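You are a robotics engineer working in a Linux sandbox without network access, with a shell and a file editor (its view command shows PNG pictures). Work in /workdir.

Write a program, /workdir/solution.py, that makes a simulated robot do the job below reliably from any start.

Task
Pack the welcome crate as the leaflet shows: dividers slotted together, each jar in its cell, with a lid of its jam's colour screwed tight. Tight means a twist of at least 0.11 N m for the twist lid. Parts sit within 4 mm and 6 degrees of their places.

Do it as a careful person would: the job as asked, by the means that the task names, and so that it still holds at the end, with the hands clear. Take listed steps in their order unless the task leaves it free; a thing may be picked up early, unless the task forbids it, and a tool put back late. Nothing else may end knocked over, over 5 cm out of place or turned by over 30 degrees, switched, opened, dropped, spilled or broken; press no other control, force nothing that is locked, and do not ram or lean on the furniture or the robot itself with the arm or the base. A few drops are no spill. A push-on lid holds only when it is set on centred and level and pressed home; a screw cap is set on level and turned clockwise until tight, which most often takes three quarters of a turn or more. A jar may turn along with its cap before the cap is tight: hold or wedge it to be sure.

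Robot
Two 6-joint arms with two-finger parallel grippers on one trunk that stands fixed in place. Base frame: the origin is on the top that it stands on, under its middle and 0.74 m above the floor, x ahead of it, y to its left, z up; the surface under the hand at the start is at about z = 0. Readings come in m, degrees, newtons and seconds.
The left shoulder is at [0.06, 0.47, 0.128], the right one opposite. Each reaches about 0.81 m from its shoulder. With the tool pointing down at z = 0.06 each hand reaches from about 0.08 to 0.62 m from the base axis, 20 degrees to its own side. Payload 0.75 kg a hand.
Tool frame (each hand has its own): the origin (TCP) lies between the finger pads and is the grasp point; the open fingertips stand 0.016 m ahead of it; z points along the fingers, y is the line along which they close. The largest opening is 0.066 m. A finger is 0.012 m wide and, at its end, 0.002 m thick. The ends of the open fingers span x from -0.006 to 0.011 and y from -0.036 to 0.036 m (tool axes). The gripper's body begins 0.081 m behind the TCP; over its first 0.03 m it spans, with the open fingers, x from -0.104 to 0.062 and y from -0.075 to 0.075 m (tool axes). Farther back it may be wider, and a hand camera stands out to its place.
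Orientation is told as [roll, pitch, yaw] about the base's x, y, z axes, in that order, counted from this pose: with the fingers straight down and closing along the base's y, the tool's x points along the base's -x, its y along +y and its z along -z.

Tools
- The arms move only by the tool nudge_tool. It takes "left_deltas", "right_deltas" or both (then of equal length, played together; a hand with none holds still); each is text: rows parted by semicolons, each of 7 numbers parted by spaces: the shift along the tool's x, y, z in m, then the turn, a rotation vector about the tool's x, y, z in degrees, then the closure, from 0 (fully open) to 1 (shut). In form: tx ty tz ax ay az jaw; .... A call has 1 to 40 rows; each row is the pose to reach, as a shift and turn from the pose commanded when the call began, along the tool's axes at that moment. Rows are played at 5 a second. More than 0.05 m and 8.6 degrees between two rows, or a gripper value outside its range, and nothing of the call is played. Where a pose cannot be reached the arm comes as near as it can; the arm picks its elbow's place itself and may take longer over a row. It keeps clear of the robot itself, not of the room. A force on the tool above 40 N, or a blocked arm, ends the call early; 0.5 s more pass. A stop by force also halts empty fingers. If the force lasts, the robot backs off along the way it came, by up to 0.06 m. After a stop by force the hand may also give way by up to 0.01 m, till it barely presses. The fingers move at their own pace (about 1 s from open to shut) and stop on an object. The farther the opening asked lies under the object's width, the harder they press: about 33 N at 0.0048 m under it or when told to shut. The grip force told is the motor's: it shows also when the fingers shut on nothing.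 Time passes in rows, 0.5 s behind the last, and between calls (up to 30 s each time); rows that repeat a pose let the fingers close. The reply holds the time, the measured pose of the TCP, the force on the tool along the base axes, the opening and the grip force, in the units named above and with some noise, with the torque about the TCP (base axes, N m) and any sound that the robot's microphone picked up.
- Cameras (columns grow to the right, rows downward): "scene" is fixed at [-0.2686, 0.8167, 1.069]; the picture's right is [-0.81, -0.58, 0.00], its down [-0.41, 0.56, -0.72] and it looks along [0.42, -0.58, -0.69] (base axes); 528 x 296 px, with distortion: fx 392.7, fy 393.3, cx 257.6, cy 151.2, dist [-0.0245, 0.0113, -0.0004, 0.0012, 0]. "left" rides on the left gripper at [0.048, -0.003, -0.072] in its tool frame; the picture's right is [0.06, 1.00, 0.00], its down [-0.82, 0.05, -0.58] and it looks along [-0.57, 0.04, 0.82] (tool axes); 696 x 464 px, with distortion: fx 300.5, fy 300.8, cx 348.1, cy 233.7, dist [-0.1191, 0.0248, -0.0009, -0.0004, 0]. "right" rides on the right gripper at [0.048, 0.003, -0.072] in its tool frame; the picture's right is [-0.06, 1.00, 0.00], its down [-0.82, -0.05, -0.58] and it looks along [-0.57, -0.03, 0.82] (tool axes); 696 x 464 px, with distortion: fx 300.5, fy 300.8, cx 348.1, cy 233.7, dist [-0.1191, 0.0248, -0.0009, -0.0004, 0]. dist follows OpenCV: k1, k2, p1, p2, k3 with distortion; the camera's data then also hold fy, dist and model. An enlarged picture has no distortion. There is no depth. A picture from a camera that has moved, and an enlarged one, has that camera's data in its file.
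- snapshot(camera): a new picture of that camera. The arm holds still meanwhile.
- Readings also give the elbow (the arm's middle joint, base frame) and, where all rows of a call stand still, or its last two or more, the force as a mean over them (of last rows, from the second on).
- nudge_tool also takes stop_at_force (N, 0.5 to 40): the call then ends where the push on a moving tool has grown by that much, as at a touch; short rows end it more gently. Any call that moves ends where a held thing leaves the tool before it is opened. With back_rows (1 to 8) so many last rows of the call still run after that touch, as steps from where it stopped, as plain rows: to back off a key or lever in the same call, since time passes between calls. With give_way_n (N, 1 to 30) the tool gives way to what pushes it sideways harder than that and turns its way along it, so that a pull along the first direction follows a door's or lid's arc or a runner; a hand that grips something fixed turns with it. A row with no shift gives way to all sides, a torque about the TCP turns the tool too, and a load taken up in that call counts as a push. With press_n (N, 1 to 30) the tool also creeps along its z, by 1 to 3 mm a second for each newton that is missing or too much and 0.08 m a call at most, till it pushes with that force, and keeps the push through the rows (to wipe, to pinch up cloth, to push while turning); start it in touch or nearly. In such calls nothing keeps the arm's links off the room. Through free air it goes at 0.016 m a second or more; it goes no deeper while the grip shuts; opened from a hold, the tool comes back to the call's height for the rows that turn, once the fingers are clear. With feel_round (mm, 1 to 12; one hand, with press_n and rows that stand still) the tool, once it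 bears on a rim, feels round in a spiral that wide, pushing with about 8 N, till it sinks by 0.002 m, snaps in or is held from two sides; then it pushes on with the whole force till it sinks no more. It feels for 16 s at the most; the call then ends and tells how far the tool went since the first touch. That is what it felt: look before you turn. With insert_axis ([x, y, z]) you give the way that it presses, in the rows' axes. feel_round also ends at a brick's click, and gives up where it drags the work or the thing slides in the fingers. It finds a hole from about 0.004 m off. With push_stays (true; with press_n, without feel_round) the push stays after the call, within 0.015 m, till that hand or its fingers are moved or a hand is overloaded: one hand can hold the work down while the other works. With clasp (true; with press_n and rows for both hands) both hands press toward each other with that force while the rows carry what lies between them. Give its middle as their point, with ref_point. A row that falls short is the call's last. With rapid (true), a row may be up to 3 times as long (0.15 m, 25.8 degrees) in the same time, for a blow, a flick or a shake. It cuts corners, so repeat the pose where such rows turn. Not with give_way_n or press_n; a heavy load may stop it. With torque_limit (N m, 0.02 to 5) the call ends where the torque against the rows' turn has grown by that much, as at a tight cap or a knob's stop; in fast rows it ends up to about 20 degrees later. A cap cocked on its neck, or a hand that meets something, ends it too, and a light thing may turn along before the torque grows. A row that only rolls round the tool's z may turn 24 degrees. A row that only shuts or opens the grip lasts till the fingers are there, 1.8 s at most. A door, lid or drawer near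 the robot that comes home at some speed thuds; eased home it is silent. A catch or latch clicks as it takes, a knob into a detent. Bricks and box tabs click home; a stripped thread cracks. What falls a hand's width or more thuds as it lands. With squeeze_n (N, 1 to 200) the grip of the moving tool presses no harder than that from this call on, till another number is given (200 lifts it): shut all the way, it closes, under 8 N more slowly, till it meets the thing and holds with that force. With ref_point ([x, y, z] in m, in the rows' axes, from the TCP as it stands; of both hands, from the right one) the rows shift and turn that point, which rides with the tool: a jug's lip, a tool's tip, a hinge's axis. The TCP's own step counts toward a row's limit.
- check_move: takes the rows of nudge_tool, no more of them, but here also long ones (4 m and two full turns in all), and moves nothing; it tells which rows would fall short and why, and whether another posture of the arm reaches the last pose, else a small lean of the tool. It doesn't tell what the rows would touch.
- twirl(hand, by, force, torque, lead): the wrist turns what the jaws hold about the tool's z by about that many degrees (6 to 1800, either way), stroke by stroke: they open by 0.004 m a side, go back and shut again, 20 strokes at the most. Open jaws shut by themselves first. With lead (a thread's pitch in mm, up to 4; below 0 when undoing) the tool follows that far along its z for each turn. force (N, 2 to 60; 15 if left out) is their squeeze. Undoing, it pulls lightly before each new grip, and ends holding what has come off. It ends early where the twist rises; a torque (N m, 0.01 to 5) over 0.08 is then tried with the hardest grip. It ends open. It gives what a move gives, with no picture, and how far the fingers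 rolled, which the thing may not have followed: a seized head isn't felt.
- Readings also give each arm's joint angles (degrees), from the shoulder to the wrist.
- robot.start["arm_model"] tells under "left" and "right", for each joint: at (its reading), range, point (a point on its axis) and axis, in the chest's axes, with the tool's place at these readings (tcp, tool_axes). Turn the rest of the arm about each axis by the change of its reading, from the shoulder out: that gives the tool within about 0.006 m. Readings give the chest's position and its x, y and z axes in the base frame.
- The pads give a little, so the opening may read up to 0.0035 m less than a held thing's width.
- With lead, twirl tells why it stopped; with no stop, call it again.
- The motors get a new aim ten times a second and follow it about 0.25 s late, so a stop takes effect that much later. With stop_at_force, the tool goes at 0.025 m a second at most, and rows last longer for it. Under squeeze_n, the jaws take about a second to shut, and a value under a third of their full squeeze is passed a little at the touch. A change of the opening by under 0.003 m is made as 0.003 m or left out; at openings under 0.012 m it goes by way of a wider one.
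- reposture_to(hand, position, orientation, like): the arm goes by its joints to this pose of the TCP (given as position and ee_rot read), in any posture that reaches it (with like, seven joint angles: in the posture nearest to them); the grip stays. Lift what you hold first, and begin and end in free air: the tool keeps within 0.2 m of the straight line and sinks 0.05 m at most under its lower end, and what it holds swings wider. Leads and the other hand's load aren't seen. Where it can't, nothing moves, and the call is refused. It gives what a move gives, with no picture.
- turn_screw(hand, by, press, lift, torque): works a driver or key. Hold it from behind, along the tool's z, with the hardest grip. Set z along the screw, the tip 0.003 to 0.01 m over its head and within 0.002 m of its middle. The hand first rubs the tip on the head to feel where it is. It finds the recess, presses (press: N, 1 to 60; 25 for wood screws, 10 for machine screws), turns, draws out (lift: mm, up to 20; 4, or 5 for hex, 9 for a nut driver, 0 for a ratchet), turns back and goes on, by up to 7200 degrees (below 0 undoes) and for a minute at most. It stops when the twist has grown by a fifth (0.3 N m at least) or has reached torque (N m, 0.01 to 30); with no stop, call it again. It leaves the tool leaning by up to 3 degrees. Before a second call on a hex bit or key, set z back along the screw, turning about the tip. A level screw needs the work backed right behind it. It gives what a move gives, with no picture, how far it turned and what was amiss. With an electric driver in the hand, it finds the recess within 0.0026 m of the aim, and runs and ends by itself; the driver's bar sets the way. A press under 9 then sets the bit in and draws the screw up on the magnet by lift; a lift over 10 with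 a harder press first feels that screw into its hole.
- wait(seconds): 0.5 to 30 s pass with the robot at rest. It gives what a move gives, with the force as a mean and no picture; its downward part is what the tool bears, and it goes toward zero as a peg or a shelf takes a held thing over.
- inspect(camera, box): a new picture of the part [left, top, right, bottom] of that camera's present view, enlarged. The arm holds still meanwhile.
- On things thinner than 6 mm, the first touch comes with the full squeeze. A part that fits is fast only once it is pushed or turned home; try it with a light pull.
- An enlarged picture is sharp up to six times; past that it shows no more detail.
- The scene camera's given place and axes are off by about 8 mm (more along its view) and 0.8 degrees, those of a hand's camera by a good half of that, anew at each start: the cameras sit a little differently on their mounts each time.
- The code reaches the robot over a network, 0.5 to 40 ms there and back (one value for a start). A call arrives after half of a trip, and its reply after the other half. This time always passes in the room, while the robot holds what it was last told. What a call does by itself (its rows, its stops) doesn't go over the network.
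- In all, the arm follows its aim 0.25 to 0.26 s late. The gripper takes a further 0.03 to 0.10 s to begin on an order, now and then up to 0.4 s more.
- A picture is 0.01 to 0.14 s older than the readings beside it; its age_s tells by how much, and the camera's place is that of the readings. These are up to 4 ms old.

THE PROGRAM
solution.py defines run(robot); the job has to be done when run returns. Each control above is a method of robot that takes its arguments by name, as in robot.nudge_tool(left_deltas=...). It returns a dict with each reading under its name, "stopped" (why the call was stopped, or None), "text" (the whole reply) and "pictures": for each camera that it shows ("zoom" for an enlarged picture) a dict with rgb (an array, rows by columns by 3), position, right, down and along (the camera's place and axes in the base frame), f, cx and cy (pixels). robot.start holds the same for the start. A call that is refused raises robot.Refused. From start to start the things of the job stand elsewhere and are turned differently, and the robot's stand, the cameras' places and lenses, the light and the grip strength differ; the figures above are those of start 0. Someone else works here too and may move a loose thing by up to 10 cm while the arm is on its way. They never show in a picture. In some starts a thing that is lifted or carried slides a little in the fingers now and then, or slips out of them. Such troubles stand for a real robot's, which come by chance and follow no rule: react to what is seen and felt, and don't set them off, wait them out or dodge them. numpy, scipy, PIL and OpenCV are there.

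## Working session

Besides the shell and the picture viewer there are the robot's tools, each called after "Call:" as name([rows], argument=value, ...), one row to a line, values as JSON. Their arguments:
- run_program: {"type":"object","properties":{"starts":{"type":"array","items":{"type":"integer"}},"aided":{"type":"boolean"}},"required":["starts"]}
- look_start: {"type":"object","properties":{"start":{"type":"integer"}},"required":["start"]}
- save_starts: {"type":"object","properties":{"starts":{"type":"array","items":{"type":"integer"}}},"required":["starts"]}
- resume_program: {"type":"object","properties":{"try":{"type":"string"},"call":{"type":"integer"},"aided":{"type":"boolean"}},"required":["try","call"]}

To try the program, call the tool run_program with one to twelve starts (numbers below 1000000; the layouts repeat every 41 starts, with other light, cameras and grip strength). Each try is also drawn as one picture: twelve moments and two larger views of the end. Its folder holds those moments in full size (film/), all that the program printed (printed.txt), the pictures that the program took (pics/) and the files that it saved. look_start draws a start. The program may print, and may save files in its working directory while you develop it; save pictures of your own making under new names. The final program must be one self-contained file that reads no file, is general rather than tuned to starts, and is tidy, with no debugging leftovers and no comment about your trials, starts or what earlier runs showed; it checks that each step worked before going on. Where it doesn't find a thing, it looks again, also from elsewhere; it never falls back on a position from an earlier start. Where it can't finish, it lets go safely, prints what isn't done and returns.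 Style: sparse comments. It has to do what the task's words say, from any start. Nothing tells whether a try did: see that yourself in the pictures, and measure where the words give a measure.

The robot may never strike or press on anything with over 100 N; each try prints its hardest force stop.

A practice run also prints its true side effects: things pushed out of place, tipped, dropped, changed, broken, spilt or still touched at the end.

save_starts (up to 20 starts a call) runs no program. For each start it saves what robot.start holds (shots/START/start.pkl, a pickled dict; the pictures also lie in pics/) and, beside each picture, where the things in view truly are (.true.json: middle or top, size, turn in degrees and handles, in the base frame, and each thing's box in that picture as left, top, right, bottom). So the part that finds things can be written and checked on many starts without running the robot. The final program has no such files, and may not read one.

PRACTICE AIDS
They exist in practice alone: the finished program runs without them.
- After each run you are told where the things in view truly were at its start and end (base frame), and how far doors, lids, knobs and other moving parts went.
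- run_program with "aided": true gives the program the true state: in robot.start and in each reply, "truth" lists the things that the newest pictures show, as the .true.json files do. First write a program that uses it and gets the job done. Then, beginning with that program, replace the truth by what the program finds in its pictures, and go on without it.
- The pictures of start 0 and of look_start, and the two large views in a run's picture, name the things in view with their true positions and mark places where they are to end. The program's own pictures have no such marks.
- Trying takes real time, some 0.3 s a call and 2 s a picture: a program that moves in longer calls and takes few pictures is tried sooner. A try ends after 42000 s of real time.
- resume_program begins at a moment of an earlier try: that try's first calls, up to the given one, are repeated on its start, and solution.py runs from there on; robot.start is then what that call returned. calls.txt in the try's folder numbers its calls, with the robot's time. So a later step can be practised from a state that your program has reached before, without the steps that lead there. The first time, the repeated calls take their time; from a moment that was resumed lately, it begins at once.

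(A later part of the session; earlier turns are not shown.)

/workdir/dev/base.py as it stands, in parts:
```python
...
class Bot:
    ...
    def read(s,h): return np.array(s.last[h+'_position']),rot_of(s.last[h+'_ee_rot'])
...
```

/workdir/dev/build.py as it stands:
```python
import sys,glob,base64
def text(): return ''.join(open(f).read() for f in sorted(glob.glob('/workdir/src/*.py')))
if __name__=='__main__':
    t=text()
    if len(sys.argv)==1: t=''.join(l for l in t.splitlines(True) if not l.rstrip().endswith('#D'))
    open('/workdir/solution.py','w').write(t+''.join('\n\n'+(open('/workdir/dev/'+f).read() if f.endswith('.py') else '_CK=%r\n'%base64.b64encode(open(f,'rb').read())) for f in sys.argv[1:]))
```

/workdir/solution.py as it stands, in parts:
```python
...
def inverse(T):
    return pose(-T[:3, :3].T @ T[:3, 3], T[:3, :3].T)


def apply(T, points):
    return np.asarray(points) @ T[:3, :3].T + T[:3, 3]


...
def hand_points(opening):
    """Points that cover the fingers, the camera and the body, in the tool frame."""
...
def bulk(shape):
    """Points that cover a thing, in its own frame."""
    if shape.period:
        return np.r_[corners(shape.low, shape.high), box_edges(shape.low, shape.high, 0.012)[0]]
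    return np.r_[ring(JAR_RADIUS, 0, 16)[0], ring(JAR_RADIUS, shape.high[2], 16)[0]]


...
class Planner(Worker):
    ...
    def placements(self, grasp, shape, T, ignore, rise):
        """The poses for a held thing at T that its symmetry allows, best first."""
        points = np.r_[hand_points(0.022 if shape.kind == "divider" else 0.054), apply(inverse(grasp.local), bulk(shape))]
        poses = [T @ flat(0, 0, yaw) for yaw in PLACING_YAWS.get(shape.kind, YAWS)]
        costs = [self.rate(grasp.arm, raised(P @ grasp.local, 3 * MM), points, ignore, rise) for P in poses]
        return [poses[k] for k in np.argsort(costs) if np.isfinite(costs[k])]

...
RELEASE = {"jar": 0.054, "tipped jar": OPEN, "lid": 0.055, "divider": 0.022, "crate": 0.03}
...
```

```bash
cd /workdir && cat > /tmp/t2.py <<'EOF'
import glob
def sub(a,b):
    hits=[f for f in glob.glob('/workdir/src/*.py') if a in open(f).read()]
    assert len(hits)==1 and open(hits[0]).read().count(a)==1,(a,hits)
    s=open(hits[0]).read(); open(hits[0],'w').write(s.replace(a,b))
sub('''        points = np.r_[hand_points(0.022 if shape.kind == "divider" else 0.054), apply(inverse(grasp.local), bulk(shape))]
''','''        opening = RELEASE["divider" if shape.kind == "divider" else "jar"]
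        points = np.r_[hand_points(opening), apply(inverse(grasp.local), bulk(shape))]
''')
EOF
python /tmp/t2.py && python dev/build.py trace.py && python -m py_compile solution.py && python dev/build.py && python -m py_compile solution.py && python dev/lint.py && python -c "import solution; print('ok')" && sed -n 1205,1462p solution.py
```

```text
unused top run 2362
unused local confirmed view 627
unused local confirmed T 627
unused local outline eye 748
longest [(112, 2146), (113, 1180), (114, 1123), (114, 1621), (114, 1694), (115, 1563), (115, 1682), (116, 2229), (117, 909), (117, 2219), (118, 1557), (119, 1684)]
ok
                and norm(np.clip(t.place[:2], low, high) - t.place[:2]) < t.shape.size + 0.08]
        return np.min([self.from_robot(points), self.from_leaflet(points)]
                      + [from_thing(points, t) for t in near], 0)


# ---------------------------------------------------------------- moving and looking

TRAVEL_HEIGHT, OVERVIEW_HEIGHT = 0.175, 0.2
# Postures of the right arm, mirrored for the left: heading, reach, roll, lean, height.
PARK = (10, .28, 0, 0, .26)
SURVEY = ((10, .25, -110, 0, .28), (20, .33, -45, 12, .3), (45, .36, 0, 8, .3), (60, .36, 35, 0, .26),
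          (45, .38, 80, 0, .3), (45, .3, 150, 0, .3))
SEARCH = list(product(range(-45, 91, 15), (.24, .36, .48), range(-150, 151, 50), (0, 18), (.25,)))


def posture(arm, heading, reach, roll, lean, height):
    place = arm.shoulder * [1, 1, 0] + rz(arm.side * heading * DEG) @ [reach, 0, height]
    return pose(place, hand_down(arm.side * (heading + roll) * DEG, lean * DEG))


def shows_gone(view, thing):
    spots = apply(thing.pose, ring(0.012, thing.shape.level, 12)[0])
    return view.shows(spots, view.clear).all() and view.likeness("table", view.pixels(spots)).min() > 0.8


class Worker:
    """Moves one hand at a time over the table and keeps track of what its camera sees."""

    def __init__(self, robot):
        self.link = Link(robot)
        self.arms = [Arm(self.link, name) for name in ("left", "right")]
        self.world = World(self.arms)
        self.room = Room(self.world)
        self.contents, self.stock = Crate(), Rack({1: LONG, 0: SHORT, -1: SHORT})
        self.parked = set()
        self.sample_view = {arm: View(robot.start["pictures"][arm.name], arm) for arm in self.arms}

    @property
    def crate(self):
        return self.only("crate")

    def only(self, kind):
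        if not self.world.of(kind):
            raise Trouble(f"the {kind} is not in sight")
        return self.world.of(kind)[0]

    def shapes(self):
        shapes = [self.contents] + [kind(jam) for kind in (Jar, Lid) for jam in JAMS]
        return shapes + [self.stock] * bool(self.stock.holds)

    def gap(self, poses, points, ignore=()):
        return self.room.gaps(np.concatenate([apply(T, points) for T in poses]), ignore).min()

    def route(self, arm, goal):
        """A way to goal: up, across clear of everything, and down."""
        start = arm.hand
        if apart(start, goal) < 0.012 and norm(difference(goal, start)[3:]) < 8 * DEG:
            return line(start, goal)
        up, down = (arm.rising(T, TRAVEL_HEIGHT - T[2, 3]) for T in (start, goal))
        first, last = up[-1], down[-1]
        points = np.r_[hand_points(arm.width), arm.carried]

        def inner(T):
            place = arm.shoulder * [1, 1, 0] + rz(arm.heading(T[:3, 3])) @ [0.3, 0, 0.22]
            return pose(place, T[:3, :3] if arm.held_width else hand_down(yaw_and_swing(T[:3, :3])[0]))

        needed = min(0.025, self.gap([first, last], points) - 2 * MM)
        for stops in ([first, last], [first, inner(first), last], [first, inner(last), last],
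                      [first, inner(first), inner(last), last]):
            across = [arm.within_reach(T) for a, b in zip(stops, stops[1:]) for T in arm.arc(a, b)]
            if min(map(arm.margin, across)) > -DEG and self.gap(across, points) > needed:
                break
        return up + across + down[-2::-1] + [goal]

    def swing(self, arm):
        """The lean that the hand has to keep for its load to stay upright."""
        return turn(yaw_and_swing(arm.hand[:3, :3])[1]) if arm.held_width else np.eye(3)

    def free_arms(self):
        return [arm for arm in self.arms if not arm.held_width]

    def make_way_for(self, arm):
        for other in self.arms:
            if other is not arm:
                self.park(other)

    def travel(self, arm, goal):
        self.make_way_for(arm)
        self.parked.discard(arm)
        self.go(arm, goal)

    def go(self, arm, goal):
        for _ in range(3):
            if arm.adrift:
                arm.follow(arm.rising(arm.hand, 0.16 - arm.hand[2, 3]))
                arm.resync()
            if arm.follow(self.route(arm, goal)) and norm(difference(goal, arm.hand)[:3]) < 0.012:
                return
            arm.adrift = True
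        raise Trouble(f"the {arm.name} arm could not get to {np.round(goal[:3, 3], 2)}")

    def park(self, arm):
        if arm not in self.parked:
            T = posture(arm, *PARK)
            self.go(arm, pose(T[:3, 3], rz(yaw_of(T @ pose(R=DOWN))) @ self.swing(arm) @ DOWN))
            arm.resync()
            self.parked.add(arm)

    def picture(self, arm):
        """A picture taken with the arm at rest."""
        for _ in range(4):
            before = arm.hand
            self.link.call("wait", seconds=0.5)
            if norm(difference(arm.hand, before) * [1, 1, 1, .2, .2, .2]) < 0.5 * MM:
                break
        return View(self.link.call("snapshot", camera=arm.name)["pictures"][arm.name], arm)

    def survey(self):
        views = []
        for arm in self.arms:
            arm.resync()
            self.park(arm)
        for arm in self.arms:
            for entry in SURVEY:
                self.travel(arm, posture(arm, *entry))
                views.append(self.picture(arm))
            if not self.world.see_fingers(arm, views[-len(SURVEY):]):
                print(f"The {arm.name} camera shows its fingers badly.")
        self.world.adjust()
        for gate, rounds in ((0.065, 5), (0.025, 4)):
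            self.world.things, self.world.slopes = [], {}
            for view in views:
                view.refresh()
                for sighting in sight_all(view, self.shapes()):
                    self.world.add(sighting, gate)
            self.world.adjust(rounds)
        self.world.drop_doubles()
        for view in views:
            view.refresh()
            self.room.take_in(view)
        self.room.find_leaflet()

    def search(self, missing):
        """Look where the table is least known, until nothing is missing."""
        for number in range(24):
            if not missing():
                return
            if number == 12:
                self.room.forget(np.zeros(2), np.inf, 1)
            worth = cv2.blur(self.room.worth_a_look(), (3, 3))[::3, ::3]
            wanted = worth.max(-1) > worth.max() / 1000
            spots, worth = GRID[::3, ::3][wanted] + EZ * 0.02, worth[wanted]
            options = []
            for arm, entry in product(self.free_arms(), SEARCH) if len(spots) else ():
                T = posture(arm, *entry)
                if arm.margin(T) > 3 * DEG:
                    view = self.sample_view[arm].moved_to(T)
                    shown = view.shows(spots) & in_range(view, spots, *WELL_SEEN)
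                    options.append((worth[shown, quarter_seen_from(view, spots[shown])].sum(), arm, T))
            for _, arm, T in sorted(options, key=lambda option: -option[0]):
                if self.gap([T], hand_points(OPEN)) > 0.04:
                    arm.jaw = 0.0
                    self.travel(arm, T)
                    self.notice(self.picture(arm), missing())
                    break

    def notice(self, view, missing):
        """Take in the things that the picture shows, and forget those that are gone."""
        self.room.take_in(view)
        shapes = [shape for shape in self.shapes() if not shape.period or shape.kind in missing]
        shapes += [TippedJar(jam) for jam in JAMS if f"{jam} jar" in missing]
        for sighting in sight_all(view, shapes):
            middle = apply(sighting.pose, EZ * sighting.shape.level)
            others = self.world.of("crate") + self.world.of("jar") * isinstance(sighting.shape, TippedJar)
            if (view.shows([middle], view.clear)[0] and self.room.from_leaflet(middle * [1, 1, 0]) > -0.01
                    and all(from_thing(middle * [1, 1, 0], other) > 0 for other in others)):
                self.world.add(sighting, 0.015)
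        for thing in self.world.of("jar") + self.world.of("lid"):
            if in_range(view, thing.place, *WELL_SEEN) and shows_gone(view, thing):
                self.lose(thing)
        self.world.drop_doubles()
        self.world.adjust(1)

    def lose(self, thing):
        self.world.retire(thing)
        self.room.forget(thing.place, 0.15, 30)

    def unhidden(self, view, thing):
        """The part of the picture in which nothing known stands before the thing."""
        mask = view.clear.copy()
        jars = [t.pose for t in self.world.of("jar") if t is not thing]
        if thing.kind == "crate":
            jars += [thing.pose @ flat(*cell, 0, FLOOR) for cell in self.contents.jars]
        for T in jars if thing.shape.period else ():
            outline = apply(T, np.r_[ring(0.029, 0.04, 16)[0], ring(0.029, 0.07, 16)[0]])
            if ((outline - view.eye) @ view.camera[:3, 2]).min() > 0.02:
                view.fill(mask, outline, 0)
        return mask

    def measure(self, view, thing, guess=None):
        """Where the picture shows a known thing, or None."""
        guess = thing.pose if guess is None else guess
        clear = self.unhidden(view, thing)
        sighting = Sighting(view, thing.shape, guess, NEARBY, 9 * MM, clear=clear)
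        if sighting.agrees < thing.shape.agreement:
            others = [t for t in self.world.of(thing.kind) if t is not thing]
            found = [s.pose for s in sight(view, thing.shape) if apart(s.pose, guess) < 0.14
                     and all(apart(s.pose, t.pose) > 0.02 for t in others)]
            if not found:
                return None
            guess = thing.like(min(found, key=lambda T: apart(T, guess)))
            sighting = Sighting(view, thing.shape, guess, NEARBY, 4 * MM, clear=clear)
            if sighting.agrees < thing.shape.agreement:
                return None
        miss = thing.miss(sighting.pose)
        if norm(miss[:2]) > 5 * MM or abs(miss[5]) > 2 * DEG:
            self.world.move(thing, thing.like(sighting.pose))
        thing.sightings.append(sighting)
        self.world.adjust(1)
        view.refresh()
        return thing.like(view.camera @ sighting.relative)

    def overview_poses(self, arm, thing):
        """Poses that put a whole end or side of the thing at the top of the picture, best first."""
        options = []
        for quarter in range(4):
            yaw = yaw_of(thing.pose) + quarter * np.pi / 2
            R = rz(yaw) @ self.swing(arm) @ DOWN
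            edge = thing.place - rz(yaw)[:, 0] * thing.shape.high[quarter % 2] + EZ * thing.shape.level
            spot = edge - R @ [0.042, 0, 0]
            wanted = pose(spot + R[:, 2] * (OVERVIEW_HEIGHT - spot[2]) / R[2, 2], R)
            T = arm.within_reach(wanted)
            if arm.margin(T) > 0 and self.gap([T], np.r_[hand_points(arm.width), arm.carried]) > 0.02:
                options.append((apart(T, wanted) * 25 + abs(arm.joints_for(T)[5]) / 2 - quarter % 2, T))
        return [T for _, T in sorted(options, key=lambda option: option[0])]

    def overview(self, arm, thing, choice=0):
        """Look at the whole thing from above: the picture and where it shows the thing."""
        for _ in range(2):
            before, poses = thing.pose, self.overview_poses(arm, thing)
            for T in (poses[choice:] + poses[:choice])[:3]:
                self.travel(arm, T)
                view = self.picture(arm)
                found = self.measure(view, thing)
                if found is not None:
                    break
            else:
                self.lose(thing)
                raise Trouble(f"the {thing.kind} is no longer where it was")
            if apart(found, before) < 0.03:
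                break
        return view, found


# ---------------------------------------------------------------- choosing grasps and places

CELLS = {jam: [(column * PITCH, side * PITCH / 2) for side in (1, -1)] for column, jam in zip((-1, 0, 1), JAMS)}
DIVIDER_PLACES = ((LONG, flat(0, 0, 0, FLOOR)), (SHORT, flat(-PITCH / 2, 0, np.pi / 2, FLOOR)),
```

```bash
cd /workdir && cat dev/score.py; ls runs/044*; ls runs/044_start200 runs/044_start200/film 2>/dev/null
```

```text
import sys,glob,pickle,re,numpy as np
for d in sorted(glob.glob(f'/workdir/runs/{sys.argv[1]}*')):
    L=[l for l in open(d+'/notes.txt') if '] done TRUE' in l]
    if not L: print(d[-12:],'nothing'); continue
    P=re.findall(r'(\w+)\((-?\d+),(-?\d+),(-?\d+)( y(-?\d+))?( t\d+)?\)',L[-1]); e={'der':[],'jar':[],'lid':[]}; yaw=0; odd=''
    for k,x,y,z,_,a,t in P:
        x,y,z=map(int,(x,y,z)); g=[(0,0),(31,0),(-31,0)] if k=='der' else [(i,j) for i in (0,62,-62) for j in (31,-31)]
        e[k].append(min(np.hypot(x-i,y-j) for i,j in g)); yaw=max(yaw,abs(int(a or 0)))
        if abs(z-{'der':25,'jar':39,'lid':69}[k])>0 or t: odd+=f' {k} z{z}{t}'
    turns=[]; on=[]
    for l in open(d+'/notes.txt'):
        m=re.search(r'rel (\d+)',l)
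        if 'lid on' in l: r0=int(m.group(1)) if m else 0; turns.append(None); on.append(round(float(l.split('[')[2].split(']')[0].split()[2])))
        if '  tighten' in l and m: turns[-1]=(int(m.group(1))-r0)%360
    print(d[-12:],{k:(len(v),round(float(max(v or [0])),1)) for k,v in e.items()},'yaw',yaw,odd,turns,on,'rubs',open(d+'/notes.txt').read().count(' rub '))
runs/044_start200:
calls.txt
ck151.ck
ck211.ck
ck248.ck
ck308.ck
ck345.ck
ck383.ck
ck424.ck
ck45.ck
ck461.ck
ck497.ck
ck504.ck
ck544.ck
ck599.ck
ck651.ck
ck709.ck
ck783.ck
ck889.ck
ck956.ck
film
film.png
log.pkl
notes.txt
pics
printed.txt
solution.py

runs/044_start201:
calls.txt
ck151.ck
ck209.ck
ck267.ck
ck304.ck
ck341.ck
ck381.ck
ck419.ck
ck44.ck
ck457.ck
ck495.ck
ck554.ck
ck608.ck
ck657.ck
ck714.ck
ck768.ck
ck855.ck
film
film.png
log.pkl
notes.txt
pics
printed.txt
solution.py

runs/044_start202:
calls.txt
ck126.ck
ck181.ck
ck238.ck
ck280.ck
ck312.ck
ck349.ck
ck386.ck
ck394.ck
ck436.ck
ck44.ck
ck474.ck
ck558.ck
ck646.ck
ck698.ck
ck756.ck
ck812.ck
ck868.ck
film
film.png
log.pkl
notes.txt
pics
printed.txt
solution.py

runs/044_start203:
calls.txt
ck109.ck
ck167.ck
ck227.ck
ck237.ck
ck275.ck
ck312.ck
ck352.ck
ck392.ck
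ck430.ck
ck44.ck
ck466.ck
ck518.ck
ck572.ck
ck625.ck
ck674.ck
ck725.ck
ck783.ck
film
film.png
log.pkl
notes.txt
pics
printed.txt
solution.py

runs/044_start205:
calls.txt
ck161.ck
ck217.ck
ck277.ck
ck317.ck
ck356.ck
ck394.ck
ck432.ck
ck45.ck
ck473.ck
ck518.ck
ck570.ck
ck626.ck
ck680.ck
ck688.ck
ck740.ck
ck792.ck
ck844.ck
film
film.png
log.pkl
notes.txt
pics
printed.txt
solution.py

runs/044_start206:
calls.txt
ck102.ck
ck164.ck
ck224.ck
ck265.ck
ck304.ck
ck339.ck
ck381.ck
ck423.ck
ck45.ck
ck463.ck
ck551.ck
ck602.ck
ck659.ck
ck720.ck
ck775.ck
ck828.ck
film
film.png
log.pkl
notes.txt
pics
printed.txt
solution.py

runs/044_start207:
calls.txt
ck102.ck
ck169.ck
ck232.ck
ck269.ck
ck305.ck
ck342.ck
ck378.ck
ck415.ck
ck45.ck
ck453.ck
ck507.ck
ck561.ck
ck617.ck
ck674.ck
ck759.ck
ck830.ck
film
film.png
log.pkl
notes.txt
pics
printed.txt
solution.py

runs/044_start208:
calls.txt
ck194.ck
ck250.ck
ck302.ck
ck344.ck
ck390.ck
ck425.ck
ck45.ck
ck463.ck
ck473.ck
ck512.ck
ck552.ck
ck616.ck
ck678.ck
ck732.ck
ck790.ck
ck845.ck
ck894.ck
film
film.png
log.pkl
notes.txt
pics
printed.txt
solution.py

runs/044_start209:
calls.txt
ck121.ck
ck181.ck
ck244.ck
ck282.ck
ck316.ck
ck354.ck
ck394.ck
ck432.ck
ck44.ck
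ck471.ck
ck527.ck
ck580.ck
ck637.ck
ck690.ck
ck749.ck
ck800.ck
film
film.png
log.pkl
notes.txt
pics
printed.txt
solution.py

runs/044_start210:
calls.txt
ck152.ck
ck206.ck
ck266.ck
ck306.ck
ck344.ck
ck379.ck
ck414.ck
ck45.ck
ck452.ck
ck494.ck
ck546.ck
ck602.ck
ck654.ck
ck720.ck
ck773.ck
ck835.ck
film
film.png
log.pkl
notes.txt
pics
printed.txt
solution.py

runs/044_start211:
calls.txt
ck129.ck
ck182.ck
ck232.ck
ck268.ck
ck303.ck
ck345.ck
ck385.ck
ck428.ck
ck45.ck
ck464.ck
ck523.ck
ck580.ck
ck639.ck
ck711.ck
ck764.ck
ck827.ck
film
film.png
log.pkl
notes.txt
pics
printed.txt
solution.py

runs/044_start46:
calls.txt
ck155.ck
ck216.ck
ck271.ck
ck312.ck
ck349.ck
ck390.ck
ck431.ck
ck46.ck
ck476.ck
ck514.ck
ck56.ck
ck568.ck
ck629.ck
ck683.ck
ck738.ck
ck791.ck
ck846.ck
film
film.png
log.pkl
notes.txt
pics
printed.txt
solution.py
runs/044_start200:
calls.txt
ck151.ck
ck211.ck
ck248.ck
ck308.ck
ck345.ck
ck383.ck
ck424.ck
ck45.ck
ck461.ck
ck497.ck
ck504.ck
ck544.ck
ck599.ck
ck651.ck
ck709.ck
ck783.ck
ck889.ck
ck956.ck
film
film.png
log.pkl
notes.txt
pics
printed.txt
solution.py

runs/044_start200/film:
00_0s.png
01_34s.png
02_74s.png
03_166s.png
04_231s.png
05_318s.png
06_446s.png
07_610s.png
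08_835s.png
09_979s.png
10_1147s.png
11_1308s.png
```

Call:
run_program(starts=[40,130,131,132,133,134,135,136,137,138,139,140])

```text
start 40: the program ran to its end; ended at 1300 s after 915 calls; force stops 0; side effects: none; picture: runs/045_start40/film.png
truly, at the start (base frame, m): welcome crate middle [0.29, -0.099, 0.023], turned 80.0 degrees; long divider middle [0.581, -0.308, 0.027], turned -51.0 degrees; short divider middle [0.55, -0.333, 0.027], turned -51.0 degrees; short divider middle [0.519, -0.359, 0.027], turned -51.0 degrees; small damson jam jar middle [0.471, 0.025, 0.033], turned 153.0 degrees; small damson jam jar middle [0.148, 0.339, 0.033], turned 68.0 degrees; small gooseberry jam jar middle [0.37, 0.201, 0.033], turned 61.0 degrees; small gooseberry jam jar middle [0.113, 0.041, 0.033], turned -57.0 degrees; small marmalade jar middle [0.239, 0.339, 0.033], turned -109.0 degrees; small marmalade jar middle [0.356, 0.417, 0.033], turned -140.0 degrees; twist lid middle [0.476, -0.199, 0.006], turned 71.0 degrees; twist lid middle [0.255, -0.279, 0.006], turned 125.0 degrees; twist lid middle [0.434, -0.461, 0.006], turned -112.0 degrees; twist lid middle [0.47, -0.093, 0.006], turned -170.0 degrees; twist lid middle [0.322, -0.438, 0.006], turned 23.0 degrees; twist lid middle [0.159, -0.173, 0.006], turned -15.0 degrees
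truly, at the end (base frame, m): welcome crate middle [0.286, -0.1, 0.023], turned 80.0 degrees; long divider middle [0.286, -0.099, 0.025], turned 80.0 degrees; short divider middle [0.292, -0.069, 0.025], turned -10.0 degrees; short divider middle [0.28, -0.13, 0.025], turned -9.0 degrees; small damson jam jar middle [0.327, -0.045, 0.039], turned 127.0 degrees; small damson jam jar middle [0.268, -0.033, 0.039], turned 30.0 degrees; small gooseberry jam jar middle [0.256, -0.095, 0.039], turned 178.0 degrees; small gooseberry jam jar middle [0.316, -0.105, 0.039], turned -97.0 degrees; small marmalade jar middle [0.245, -0.156, 0.039], turned -11.0 degrees; small marmalade jar middle [0.304, -0.166, 0.039], turned 150.0 degrees; twist lid middle [0.327, -0.045, 0.069], turned -84.0 degrees; twist lid middle [0.268, -0.033, 0.069], turned 1.0 degrees; twist lid middle [0.316, -0.105, 0.069], turned 145.0 degrees; twist lid middle [0.256, -0.095, 0.069], turned 59.0 degrees; twist lid middle [0.245, -0.156, 0.069], turned -68.0 degrees; twist lid middle [0.304, -0.166, 0.069], turned -129.0 degrees
marmalade jar: it slipped out of the fingers
The crate is packed.

start 130: the program ran to its end; ended at 1121 s after 862 calls; force stops 0; side effects: none; picture: runs/045_start130/film.png
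truly, at the start (base frame, m): welcome crate middle [0.315, -0.093, 0.023], turned -106.0 degrees; long divider middle [0.49, -0.327, 0.027], turned -94.0 degrees; short divider middle [0.45, -0.324, 0.027], turned -94.0 degrees; short divider middle [0.41, -0.321, 0.027], turned -94.0 degrees; small damson jam jar middle [0.375, 0.281, 0.033], turned -67.0 degrees; small damson jam jar middle [0.255, 0.205, 0.033], turned 54.0 degrees; small gooseberry jam jar middle [0.407, 0.401, 0.033], turned -55.0 degrees; small gooseberry jam jar middle [0.537, 0.248, 0.033], turned 55.0 degrees; small marmalade jar middle [0.25, 0.433, 0.033], turned 140.0 degrees; small marmalade jar middle [0.048, 0.294, 0.033], turned -56.0 degrees; twist lid middle [0.26, -0.281, 0.006], turned -110.0 degrees; twist lid middle [0.112, -0.262, 0.006], turned 26.0 degrees; twist lid middle [0.471, -0.064, 0.006], turned 63.0 degrees; twist lid middle [0.127, -0.104, 0.006], turned -46.0 degrees; twist lid middle [0.323, -0.366, 0.006], turned 50.0 degrees; twist lid middle [0.439, -0.45, 0.006], turned 1.0 degrees
truly, at the end (base frame, m): welcome crate middle [0.266, -0.04, 0.023], turned -150.0 degrees; long divider middle [0.266, -0.04, 0.025], turned -150.0 degrees; short divider middle [0.293, -0.025, 0.025], turned -58.0 degrees; short divider middle [0.239, -0.056, 0.025], turned -61.0 degrees; small damson jam jar middle [0.336, -0.036, 0.039], turned 27.0 degrees; small damson jam jar middle [0.306, 0.017, 0.039], turned 24.0 degrees; small gooseberry jam jar middle [0.281, -0.068, 0.039], turned -20.0 degrees; small gooseberry jam jar middle [0.251, -0.013, 0.039], turned -31.0 degrees; small marmalade jar middle [0.229, -0.098, 0.039], turned -91.0 degrees; small marmalade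 jar middle [0.197, -0.042, 0.039], turned -53.0 degrees; twist lid middle [0.336, -0.036, 0.069], turned 109.0 degrees; twist lid middle [0.306, 0.017, 0.069], turned -159.0 degrees; twist lid middle [0.251, -0.013, 0.069], turned -61.0 degrees; twist lid middle [0.281, -0.068, 0.069], turned 172.0 degrees; twist lid middle [0.197, -0.042, 0.069], turned -57.0 degrees; twist lid middle [0.229, -0.098, 0.069], turned -92.0 degrees
short divider: it slipped out of the fingers
gooseberry jar: it slipped out of the fingers
The crate is packed.

start 131: the program ran to its end; ended at 1200 s after 909 calls; force stops 0; side effects: none; picture: runs/045_start131/film.png
truly, at the start (base frame, m): welcome crate middle [0.285, -0.031, 0.023], turned -86.0 degrees; long divider middle [0.404, -0.311, 0.027], turned -119.0 degrees; short divider middle [0.369, -0.292, 0.027], turned -119.0 degrees; short divider middle [0.334, -0.272, 0.027], turned -119.0 degrees; small damson jam jar middle [0.379, 0.166, 0.033], turned 147.0 degrees; small damson jam jar middle [0.322, 0.403, 0.033], turned 62.0 degrees; small gooseberry jam jar middle [0.203, 0.379, 0.033], turned 43.0 degrees; small gooseberry jam jar middle [0.057, 0.273, 0.033], turned -125.0 degrees; small marmalade jar middle [0.424, 0.055, 0.033], turned 7.0 degrees; small marmalade jar middle [0.371, 0.297, 0.033], turned 158.0 degrees; twist lid middle [0.213, -0.236, 0.006], turned 50.0 degrees; twist lid middle [0.117, -0.151, 0.006], turned 109.0 degrees; twist lid middle [0.432, -0.07, 0.006], turned -99.0 degrees; twist lid middle [0.1, -0.07, 0.006], turned -168.0 degrees; twist lid middle [0.094, 0.133, 0.006], turned 106.0 degrees; twist lid middle [0.666, -0.248, 0.006], turned -141.0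 degrees
truly, at the end (base frame, m): welcome crate middle [0.281, -0.033, 0.023], turned -87.0 degrees; long divider middle [0.28, -0.033, 0.025], turned -87.0 degrees; short divider middle [0.282, -0.064, 0.025], turned -176.0 degrees; short divider middle [0.279, -0.002, 0.025], turned -177.0 degrees; small damson jam jar middle [0.315, -0.092, 0.039], turned 144.0 degrees; small damson jam jar middle [0.254, -0.098, 0.039], turned 165.0 degrees; small gooseberry jam jar middle [0.247, -0.036, 0.039], turned -29.0 degrees; small gooseberry jam jar middle [0.311, -0.029, 0.039], turned -77.0 degrees; small marmalade jar middle [0.246, 0.026, 0.039], turned -34.0 degrees; small marmalade jar middle [0.309, 0.028, 0.039], turned -8.0 degrees; twist lid middle [0.315, -0.092, 0.069], turned -106.0 degrees; twist lid middle [0.254, -0.098, 0.069], turned -47.0 degrees; twist lid middle [0.247, -0.036, 0.069], turned 114.0 degrees; twist lid middle [0.311, -0.029, 0.069], turned 24.0 degrees; twist lid middle [0.246, 0.026, 0.069], turned -37.0 degrees; twist lid middle [0.309, 0.028, 0.069], turned 141.0 degrees
damson jar: the left arm could not get to [ 0.32 -0.09  0.15]
The crate is packed.

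start 132: the program ran to its end; ended at 1341 s after 997 calls; force stops 0; side effects: none; picture: runs/045_start132/film.png
truly, at the start (base frame, m): welcome crate middle [0.328, 0.058, 0.023], turned -172.0 degrees; long divider middle [0.517, -0.236, 0.027], turned -118.0 degrees; short divider middle [0.481, -0.218, 0.027], turned -118.0 degrees; short divider middle [0.446, -0.199, 0.027], turned -118.0 degrees; small damson jam jar middle [0.222, 0.438, 0.033], turned 95.0 degrees; small damson jam jar middle [0.27, 0.252, 0.033], turned -52.0 degrees; small gooseberry jam jar middle [0.18, 0.299, 0.033], turned -119.0 degrees; small gooseberry jam jar middle [0.115, 0.103, 0.033], turned -143.0 degrees; small marmalade jar middle [0.206, 0.534, 0.033], turned -117.0 degrees; small marmalade jar middle [0.3, 0.346, 0.033], turned -150.0 degrees; twist lid middle [0.34, -0.108, 0.006], turned 159.0 degrees; twist lid middle [0.092, 0.006, 0.006], turned 155.0 degrees; twist lid middle [0.123, -0.147, 0.006], turned 50.0 degrees; twist lid middle [0.174, -0.013, 0.006], turned -174.0 degrees; twist lid middle [0.22, -0.431, 0.006], turned -68.0 degrees; twist lid middle [0.221, -0.295, 0.006], turned 52.0 degrees
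truly, at the end (base frame, m): welcome crate middle [0.317, 0.0, 0.023], turned -174.0 degrees; long divider middle [0.317, 0.0, 0.025], turned -174.0 degrees; short divider middle [0.348, 0.004, 0.025], turned 95.0 degrees; short divider middle [0.286, -0.003, 0.025], turned -79.0 degrees; small damson jam jar middle [0.383, -0.024, 0.039], turned -155.0 degrees; small damson jam jar middle [0.376, 0.038, 0.039], turned -79.0 degrees; small gooseberry jam jar middle [0.315, 0.031, 0.039], turned 169.0 degrees; small gooseberry jam jar middle [0.321, -0.03, 0.039], turned -130.0 degrees; small marmalade jar middle [0.259, -0.038, 0.039], turned 139.0 degrees; small marmalade jar middle [0.251, 0.025, 0.039], turned 151.0 degrees; twist lid middle [0.383, -0.024, 0.069], turned -76.0 degrees; twist lid middle [0.376, 0.038, 0.069], turned -11.0 degrees; twist lid middle [0.321, -0.03, 0.069], turned -110.0 degrees; twist lid middle [0.315, 0.031, 0.069], turned 34.0 degrees; twist lid middle [0.259, -0.038, 0.069], turned -177.0 degrees; twist lid middle [0.251, 0.025, 0.069], turned -83.0 degrees
The crate is packed.

start 133: the program ran to its end; ended at 1323 s after 973 calls; force stops 0; side effects: none; picture: runs/045_start133/film.png
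truly, at the start (base frame, m): welcome crate middle [0.136, 0.2, 0.023], turned 125.0 degrees; long divider middle [0.442, -0.149, 0.027], turned -97.0 degrees; short divider middle [0.402, -0.145, 0.027], turned -97.0 degrees; short divider middle [0.362, -0.14, 0.027], turned -97.0 degrees; small damson jam jar middle [0.256, 0.532, 0.033], turned 101.0 degrees; small damson jam jar middle [0.164, 0.582, 0.033], turned -77.0 degrees; small gooseberry jam jar middle [0.451, 0.434, 0.033], turned -34.0 degrees; small gooseberry jam jar middle [0.403, 0.292, 0.033], turned 92.0 degrees; small marmalade jar middle [0.32, 0.338, 0.033], turned -123.0 degrees; small marmalade jar middle [0.503, 0.268, 0.033], turned -179.0 degrees; twist lid middle [0.242, -0.026, 0.006], turned 63.0 degrees; twist lid middle [0.125, 0.03, 0.006], turned 14.0 degrees; twist lid middle [0.157, -0.068, 0.006], turned -174.0 degrees; twist lid middle [0.38, 0.077, 0.006], turned -42.0 degrees; twist lid middle [0.369, 0.208, 0.006], turned -48.0 degrees; twist lid middle [0.484, 0.057, 0.006], turned -118.0 degrees
truly, at the end (base frame, m): welcome crate middle [0.193, 0.118, 0.023], turned 123.0 degrees; long divider middle [0.193, 0.118, 0.025], turned 123.0 degrees; short divider middle [0.176, 0.145, 0.025], turned -146.0 degrees; short divider middle [0.21, 0.092, 0.025], turned 34.0 degrees; small damson jam jar middle [0.186, 0.187, 0.039], turned 5.0 degrees; small damson jam jar middle [0.133, 0.153, 0.039], turned 144.0 degrees; small gooseberry jam jar middle [0.219, 0.136, 0.039], turned -98.0 degrees; small gooseberry jam jar middle [0.167, 0.103, 0.039], turned 29.0 degrees; small marmalade jar middle [0.203, 0.05, 0.039], turned -173.0 degrees; small marmalade jar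 middle [0.256, 0.082, 0.039], turned 145.0 degrees; twist lid middle [0.186, 0.187, 0.069], turned 78.0 degrees; twist lid middle [0.133, 0.153, 0.069], turned 108.0 degrees; twist lid middle [0.167, 0.103, 0.069], turned 5.0 degrees; twist lid middle [0.219, 0.136, 0.069], turned 170.0 degrees; twist lid middle [0.203, 0.05, 0.069], turned 141.0 degrees; twist lid middle [0.256, 0.082, 0.069], turned 76.0 degrees
long divider: the divider did not go home
short divider: the divider did not go home
gooseberry lid: the fingers missed the lid
The crate is packed.

start 134: the program ran to its end; ended at 1135 s after 854 calls; force stops 0; side effects: none; picture: runs/045_start134/film.png
truly, at the start (base frame, m): welcome crate middle [0.218, -0.164, 0.023], turned 41.0 degrees; long divider middle [0.465, -0.384, 0.027], turned -65.0 degrees; short divider middle [0.429, -0.401, 0.027], turned -65.0 degrees; short divider middle [0.393, -0.418, 0.027], turned -65.0 degrees; small damson jam jar middle [0.445, 0.114, 0.033], turned -66.0 degrees; small gooseberry jam jar middle [0.367, 0.249, 0.033], turned 23.0 degrees; small gooseberry jam jar middle [0.207, 0.208, 0.033], turned -173.0 degrees; small marmalade jar middle [0.468, -0.078, 0.033], turned -141.0 degrees; small marmalade jar middle [0.356, 0.113, 0.033], turned 11.0 degrees; twist lid middle [0.209, -0.624, 0.006], turned 138.0 degrees; twist lid middle [0.283, -0.534, 0.006], turned 33.0 degrees; twist lid middle [0.577, -0.472, 0.006], turned -129.0 degrees; twist lid middle [0.034, -0.337, 0.006], turned -36.0 degrees; twist lid middle [0.314, -0.406, 0.006], turned 11.0 degrees; twist lid middle [0.39, -0.17, 0.006], turned -116.0 degrees; divider stand middle [0.429, -0.401, 0.01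], turned -65.0 degrees
truly, at the end (base frame, m): welcome crate middle [0.247, -0.057, 0.023], turned 42.0 degrees; long divider middle [0.247, -0.057, 0.025], turned 42.0 degrees; short divider middle [0.27, -0.037, 0.025], turned 131.0 degrees; short divider middle [0.224, -0.078, 0.025], turned 132.0 degrees; small damson jam jar middle [0.271, 0.006, 0.039], turned -105.0 degrees; small damson jam jar middle [0.312, -0.041, 0.039], turned 171.0 degrees; small gooseberry jam jar middle [0.267, -0.079, 0.039], turned 121.0 degrees; small gooseberry jam jar middle [0.227, -0.036, 0.039], turned 156.0 degrees; small marmalade jar middle [0.221, -0.121, 0.039], turned -119.0 degrees; small marmalade jar middle [0.179, -0.076, 0.039], turned -51.0 degrees; twist lid middle [0.271, 0.006, 0.069], turned 91.0 degrees; twist lid middle [0.312, -0.041, 0.069], turned -50.0 degrees; twist lid middle [0.267, -0.079, 0.069], turned 137.0 degrees; twist lid middle [0.227, -0.036, 0.069], turned 134.0 degrees; twist lid middle [0.221, -0.121, 0.069], turned -81.0 degrees; twist lid middle [0.179, -0.076, 0.069], turned 106.0 degrees
The crate is packed.

start 135: the program ran to its end; ended at 1223 s after 950 calls; force stops 4, the hardest at 40 N; side effects: none; picture: runs/045_start135/film.png
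truly, at the start (base frame, m): welcome crate middle [0.451, -0.166, 0.023], turned -91.0 degrees; long divider middle [0.594, -0.38, 0.027], turned -63.0 degrees; short divider middle [0.558, -0.399, 0.027], turned -63.0 degrees; short divider middle [0.523, -0.417, 0.027], turned -63.0 degrees; small damson jam jar middle [0.336, -0.016, 0.033], turned -65.0 degrees; small damson jam jar middle [0.253, -0.047, 0.033], turned 72.0 degrees; small gooseberry jam jar middle [0.181, 0.343, 0.033], turned 72.0 degrees; small gooseberry jam jar middle [0.132, 0.133, 0.033], turned 100.0 degrees; small marmalade jar middle [0.281, -0.137, 0.033], turned 70.0 degrees; small marmalade jar middle [0.195, 0.043, 0.033], turned 175.0 degrees; twist lid middle [0.096, -0.277, 0.006], turned 19.0 degrees; twist lid middle [0.216, -0.283, 0.006], turned 163.0 degrees; twist lid middle [0.162, -0.373, 0.006], turned 97.0 degrees; twist lid middle [0.309, -0.381, 0.006], turned 67.0 degrees; twist lid middle [0.305, -0.243, 0.006], turned -39.0 degrees; twist lid middle [0.166, -0.577, 0.006], turned 62.0 degrees
truly, at the end (base frame, m): welcome crate middle [0.447, -0.169, 0.023], turned -92.0 degrees; long divider middle [0.447, -0.17, 0.025], turned 88.0 degrees; short divider middle [0.448, -0.139, 0.025], turned -4.0 degrees; short divider middle [0.446, -0.201, 0.025], turned -1.0 degrees; small damson jam jar middle [0.418, -0.107, 0.039], turned -84.0 degrees; small damson jam jar middle [0.481, -0.108, 0.039], turned 36.0 degrees; small gooseberry jam jar middle [0.417, -0.171, 0.039], turned 34.0 degrees; small gooseberry jam jar middle [0.478, -0.171, 0.039], turned 60.0 degrees; small marmalade jar middle [0.416, -0.23, 0.039], turned 41.0 degrees; small marmalade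 jar middle [0.476, -0.233, 0.039], turned 126.0 degrees; twist lid middle [0.481, -0.108, 0.069], turned -177.0 degrees; twist lid middle [0.418, -0.107, 0.069], turned 18.0 degrees; twist lid middle [0.417, -0.171, 0.069], turned -58.0 degrees; twist lid middle [0.478, -0.171, 0.069], turned -53.0 degrees; twist lid middle [0.416, -0.23, 0.069], turned 170.0 degrees; twist lid middle [0.476, -0.233, 0.069], turned -3.0 degrees
gooseberry jar: it slipped out of the fingers
marmalade jar: the marmalade jar does not show where it was
marmalade jar: the marmalade jar does not show where it was
marmalade jar: the marmalade jar does not show where it was
The crate is packed.

start 136: the program ran to its end; ended at 1494 s after 1197 calls; force stops 25, the hardest at 40 N; side effects: none; picture: runs/045_start136/film.png
truly, at the start (base frame, m): welcome crate middle [0.34, -0.175, 0.023], turned 90.0 degrees; long divider middle [0.488, -0.362, 0.027], turned -61.0 degrees; short divider middle [0.453, -0.381, 0.027], turned -61.0 degrees; short divider middle [0.418, -0.401, 0.027], turned -61.0 degrees; small damson jam jar middle [0.429, 0.273, 0.033], turned -156.0 degrees; small damson jam jar middle [0.261, 0.018, 0.033], turned 112.0 degrees; small gooseberry jam jar middle [0.209, 0.308, 0.033], turned -2.0 degrees; small gooseberry jam jar middle [0.152, 0.051, 0.033], turned 16.0 degrees; small marmalade jar middle [0.369, 0.439, 0.033], turned 89.0 degrees; small marmalade jar middle [0.323, 0.127, 0.033], turned -82.0 degrees; twist lid middle [0.066, -0.115, 0.006], turned 81.0 degrees; twist lid middle [0.238, -0.408, 0.006], turned -19.0 degrees; twist lid middle [0.589, -0.288, 0.006], turned 43.0 degrees; twist lid middle [0.077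, -0.242, 0.006], turned -29.0 degrees; twist lid middle [0.197, -0.106, 0.006], turned -128.0 degrees; twist lid middle [0.485, 0.037, 0.006], turned 59.0 degrees
truly, at the end (base frame, m): welcome crate middle [0.322, -0.04, 0.023], turned 90.0 degrees; long divider middle [0.321, -0.04, 0.025], turned 90.0 degrees; short divider middle [0.321, -0.01, 0.025], turned -1.0 degrees; short divider middle [0.322, -0.071, 0.025], turned 6.0 degrees; small damson jam jar middle [0.35, 0.019, 0.039], turned 61.0 degrees; small damson jam jar middle [0.292, 0.021, 0.039], turned 129.0 degrees; small gooseberry jam jar middle [0.291, -0.04, 0.039], turned -16.0 degrees; small gooseberry jam jar middle [0.352, -0.039, 0.039], turned 2.0 degrees; small marmalade jar middle [0.353, -0.098, 0.039], turned -136.0 degrees; small marmalade jar middle [0.292, -0.104, 0.039], turned 54.0 degrees; twist lid middle [0.35, 0.019, 0.071], turned -60.0 degrees; twist lid middle [0.238, -0.408, 0.006], turned -19.0 degrees; twist lid middle [0.589, -0.288, 0.006], turned 43.0 degrees; twist lid middle [0.077, -0.242, 0.006], turned -29.0 degrees; twist lid middle [0.197, -0.106, 0.006], turned -128.0 degrees; twist lid middle [0.485, 0.037, 0.006], turned 59.0 degrees
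damson jar: the damson jar does not show where it was
damson jar: the jar has been moved
marmalade jar: the jar did not go home
tightening the lid: the lid would not go tight
tightening the lid: the lid would not go tight
tightening the lid: the lid would not go tight
tightening the lid: the lid would not go tight
tightening the lid: the lid would not go tight
tightening the lid: the lid would not go tight
tightening the lid: the lid would not go tight
tightening the lid: the lid would not go tight
tightening the lid: the lid would not go tight
tightening the lid: the lid would not go tight
Not done: tightening the lid, checking the last part, damson lid, gooseberry lid, gooseberry lid, marmalade lid, marmalade lid, centring the jars

start 137: the program ran to its end; ended at 1067 s after 786 calls; force stops 0; side effects: none; picture: runs/045_start137/film.png
truly, at the start (base frame, m): welcome crate middle [0.293, -0.031, 0.023], turned -82.0 degrees; long divider middle [0.416, -0.262, 0.027], turned -75.0 degrees; short divider middle [0.378, -0.272, 0.027], turned -75.0 degrees; short divider middle [0.339, -0.283, 0.027], turned -75.0 degrees; small damson jam jar middle [0.435, 0.051, 0.033], turned 91.0 degrees; small damson jam jar middle [0.427, 0.225, 0.033], turned 173.0 degrees; small gooseberry jam jar middle [0.285, 0.201, 0.033], turned -53.0 degrees; small gooseberry jam jar middle [0.178, 0.192, 0.033], turned 54.0 degrees; small marmalade jar middle [0.35, 0.375, 0.033], turned 143.0 degrees; small marmalade jar middle [0.107, 0.034, 0.033], turned -115.0 degrees; twist lid middle [0.132, -0.235, 0.006], turned 135.0 degrees; twist lid middle [0.61, -0.307, 0.006], turned -29.0 degrees; twist lid middle [0.159, -0.138, 0.006], turned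 128.0 degrees; twist lid middle [0.218, -0.395, 0.006], turned 57.0 degrees; twist lid middle [0.231, -0.239, 0.006], turned -78.0 degrees; twist lid middle [0.339, -0.426, 0.006], turned 61.0 degrees
truly, at the end (base frame, m): welcome crate middle [0.291, -0.033, 0.023], turned -83.0 degrees; long divider middle [0.291, -0.032, 0.025], turned -83.0 degrees; short divider middle [0.287, -0.001, 0.025], turned -173.0 degrees; short divider middle [0.294, -0.063, 0.025], turned -174.0 degrees; small damson jam jar middle [0.253, 0.024, 0.039], turned 55.0 degrees; small damson jam jar middle [0.312, 0.034, 0.039], turned 111.0 degrees; small gooseberry jam jar middle [0.321, -0.029, 0.039], turned 167.0 degrees; small gooseberry jam jar middle [0.258, -0.036, 0.039], turned 25.0 degrees; small marmalade jar middle [0.266, -0.096, 0.039], turned -73.0 degrees; small marmalade jar middle [0.327, -0.091, 0.039], turned 28.0 degrees; twist lid middle [0.312, 0.034, 0.069], turned -141.0 degrees; twist lid middle [0.321, -0.029, 0.069], turned -36.0 degrees; twist lid middle [0.266, -0.096, 0.069], turned 129.0 degrees; twist lid middle [0.327, -0.091, 0.069], turned -65.0 degrees; divider stand middle [0.374, -0.274, 0.01], turned -75.0 degrees
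damson jar: the jar has been moved
The crate is packed.

start 138: the program ran to its end; ended at 1315 s after 970 calls; force stops 0; side effects: none; picture: runs/045_start138/film.png
truly, at the start (base frame, m): welcome crate middle [0.355, 0.046, 0.023], turned -96.0 degrees; long divider middle [0.492, -0.283, 0.027], turned -74.0 degrees; short divider middle [0.453, -0.294, 0.027], turned -74.0 degrees; short divider middle [0.415, -0.305, 0.027], turned -74.0 degrees; small damson jam jar middle [0.16, 0.007, 0.033], turned 147.0 degrees; small damson jam jar middle [0.431, 0.208, 0.033], turned 60.0 degrees; small gooseberry jam jar middle [0.282, 0.202, 0.033], turned -163.0 degrees; small gooseberry jam jar middle [0.369, 0.456, 0.033], turned 53.0 degrees; small marmalade jar middle [0.482, 0.028, 0.033], turned 113.0 degrees; small marmalade jar middle [0.067, 0.281, 0.033], turned -12.0 degrees; twist lid middle [0.208, -0.333, 0.006], turned 97.0 degrees; twist lid middle [0.015, -0.148, 0.006], turned -97.0 degrees; twist lid middle [0.265, -0.263, 0.006], turned 3.0 degrees; twist lid middle [0.163, -0.105, 0.006], turned -83.0 degrees; twist lid middle [0.516, -0.131, 0.006], turned -145.0 degrees; twist lid middle [0.425, -0.125, 0.006], turned 29.0 degrees
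truly, at the end (base frame, m): welcome crate middle [0.296, -0.034, 0.023], turned -141.0 degrees; long divider middle [0.296, -0.034, 0.025], turned -141.0 degrees; short divider middle [0.319, -0.015, 0.025], turned -52.0 degrees; short divider middle [0.272, -0.054, 0.025], turned -52.0 degrees; small damson jam jar middle [0.325, 0.029, 0.039], turned 6.0 degrees; small damson jam jar middle [0.364, -0.021, 0.039], turned -121.0 degrees; small gooseberry jam jar middle [0.275, -0.01, 0.039], turned 164.0 degrees; small gooseberry jam jar middle [0.316, -0.06, 0.039], turned 171.0 degrees; small marmalade jar middle [0.266, -0.099, 0.039], turned 23.0 degrees; small marmalade jar middle [0.227, -0.049, 0.039], turned 0.0 degrees; twist lid middle [0.364, -0.021, 0.069], turned -33.0 degrees; twist lid middle [0.325, 0.029, 0.069], turned 18.0 degrees; twist lid middle [0.316, -0.06, 0.069], turned -145.0 degrees; twist lid middle [0.275, -0.01, 0.069], turned -65.0 degrees; twist lid middle [0.266, -0.099, 0.069], turned 96.0 degrees; twist lid middle [0.227, -0.049, 0.069], turned -99.0 degrees
marmalade jar: it slipped out of the fingers
The crate is packed.

start 139: the program ran to its end; ended at 1223 s after 931 calls; force stops 1, the hardest at 40 N; side effects: none; picture: runs/045_start139/film.png
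truly, at the start (base frame, m): welcome crate middle [0.326, 0.005, 0.023], turned -96.0 degrees; long divider middle [0.453, -0.253, 0.027], turned -82.0 degrees; short divider middle [0.414, -0.259, 0.027], turned -82.0 degrees; short divider middle [0.374, -0.264, 0.027], turned -82.0 degrees; small damson jam jar middle [0.116, 0.118, 0.033], turned 160.0 degrees; small damson jam jar middle [0.435, 0.444, 0.033], turned -37.0 degrees; small gooseberry jam jar middle [0.49, 0.35, 0.033], turned 138.0 degrees; small gooseberry jam jar middle [0.284, 0.229, 0.033], turned -66.0 degrees; small marmalade jar middle [0.123, 0.244, 0.033], turned -131.0 degrees; small marmalade jar middle [0.212, 0.355, 0.033], turned 9.0 degrees; twist lid middle [0.266, -0.177, 0.006], turned 28.0 degrees; twist lid middle [0.505, 0.065, 0.006], turned -29.0 degrees; twist lid middle [0.138, -0.044, 0.006], turned -23.0 degrees; twist lid middle [0.096, -0.284, 0.006], turned -87.0 degrees; twist lid middle [0.436, 0.211, 0.006], turned 104.0 degrees; divider stand middle [0.414, -0.259, 0.01], turned -82.0 degrees
truly, at the end (base frame, m): welcome crate middle [0.322, 0.004, 0.023], turned -96.0 degrees; long divider middle [0.322, 0.004, 0.025], turned -96.0 degrees; short divider middle [0.318, -0.027, 0.025], turned 175.0 degrees; short divider middle [0.325, 0.035, 0.025], turned -7.0 degrees; small damson jam jar middle [0.347, -0.06, 0.039], turned 94.0 degrees; small damson jam jar middle [0.282, -0.055, 0.039], turned 0.0 degrees; small gooseberry jam jar middle [0.292, 0.006, 0.039], turned 45.0 degrees; small gooseberry jam jar middle [0.354, 0.0, 0.039], turned -131.0 degrees; small marmalade jar middle [0.361, 0.064, 0.039], turned -127.0 degrees; small marmalade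 jar middle [0.299, 0.07, 0.039], turned -27.0 degrees; twist lid middle [0.347, -0.06, 0.069], turned -129.0 degrees; twist lid middle [0.282, -0.055, 0.069], turned 117.0 degrees; twist lid middle [0.354, 0.0, 0.069], turned 149.0 degrees; twist lid middle [0.292, 0.006, 0.069], turned 150.0 degrees; twist lid middle [0.361, 0.064, 0.069], turned 136.0 degrees; twist lid middle [0.299, 0.07, 0.069], turned -78.0 degrees
The crate is packed.

start 140: the program ran to its end; ended at 1155 s after 872 calls; force stops 2, the hardest at 40 N; side effects: none; picture: runs/045_start140/film.png
truly, at the start (base frame, m): welcome crate middle [0.274, -0.009, 0.023], turned 84.0 degrees; long divider middle [0.467, -0.348, 0.027], turned -51.0 degrees; short divider middle [0.436, -0.373, 0.027], turned -51.0 degrees; short divider middle [0.405, -0.398, 0.027], turned -51.0 degrees; small damson jam jar middle [0.115, -0.035, 0.033], turned 171.0 degrees; small damson jam jar middle [0.127, 0.047, 0.033], turned 165.0 degrees; small gooseberry jam jar middle [0.45, 0.195, 0.033], turned 19.0 degrees; small gooseberry jam jar middle [0.429, 0.316, 0.033], turned -154.0 degrees; small marmalade jar middle [0.313, 0.321, 0.033], turned -87.0 degrees; twist lid middle [0.329, -0.255, 0.006], turned -160.0 degrees; twist lid middle [0.686, -0.328, 0.006], turned 63.0 degrees; twist lid middle [0.124, -0.346, 0.006], turned -5.0 degrees; twist lid middle [0.361, -0.509, 0.006], turned 61.0 degrees; twist lid middle [0.411, -0.139, 0.006], turned 76.0 degrees; twist lid middle [0.422, -0.21, 0.006], turned -84.0 degrees; divider stand middle [0.436, -0.373, 0.01], turned -51.0 degrees
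truly, at the end (base frame, m): welcome crate middle [0.272, -0.013, 0.023], turned 83.0 degrees; long divider middle [0.272, -0.013, 0.025], turned 83.0 degrees; short divider middle [0.275, 0.018, 0.025], turned -6.0 degrees; short divider middle [0.268, -0.043, 0.025], turned -6.0 degrees; small damson jam jar middle [0.31, 0.045, 0.039], turned 161.0 degrees; small damson jam jar middle [0.251, 0.053, 0.039], turned 142.0 degrees; small gooseberry jam jar middle [0.24, -0.007, 0.039], turned -39.0 degrees; small gooseberry jam jar middle [0.303, -0.015, 0.039], turned 126.0 degrees; small marmalade jar middle [0.234, -0.069, 0.039], turned -136.0 degrees; small marmalade jar middle [0.294, -0.075, 0.039], turned -67.0 degrees; twist lid middle [0.251, 0.053, 0.069], turned 58.0 degrees; twist lid middle [0.31, 0.045, 0.069], turned -49.0 degrees; twist lid middle [0.24, -0.007, 0.069], turned -172.0 degrees; twist lid middle [0.303, -0.015, 0.069], turned -32.0 degrees; twist lid middle [0.234, -0.069, 0.069], turned -53.0 degrees; twist lid middle [0.294, -0.075, 0.069], turned 130.0 degrees
The crate is packed.
```

```bash
cd /workdir; mkdir -p bak/045 && cp src/*.py solution.py bak/045/; ls runs/045_start136; wc runs/045_start136/calls.txt; sed -n 1,5p runs/045_start136/calls.txt | cut -c1-250; grep -n -i "stop" runs/045_start136/calls.txt | cut -c1-200 | head -40; ls runs/045_start136/pics | tail -30
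```

```text
calls.txt
film
film.png
pics
printed.txt
solution.py
 1197  4788 27080 runs/045_start136/calls.txt
1 0.8 s reposture_to
2 4.9 s nudge_tool
3 5.7 s reposture_to
4 6.4 s reposture_to
5 9.8 s nudge_tool
545_left.json
545_left.png
548_left.json
548_left.png
563_left.json
563_left.png
580_left.json
580_left.png
586_left.json
586_left.png
591_left.json
591_left.png
594_left.json
594_left.png
609_left.json
609_left.png
639_left.json
639_left.png
682_left.json
682_left.png
690_left.json
690_left.png
697_right.json
697_right.png
701_right.json
701_right.png
711_right.json
711_right.png
716_right.json
716_right.png
```

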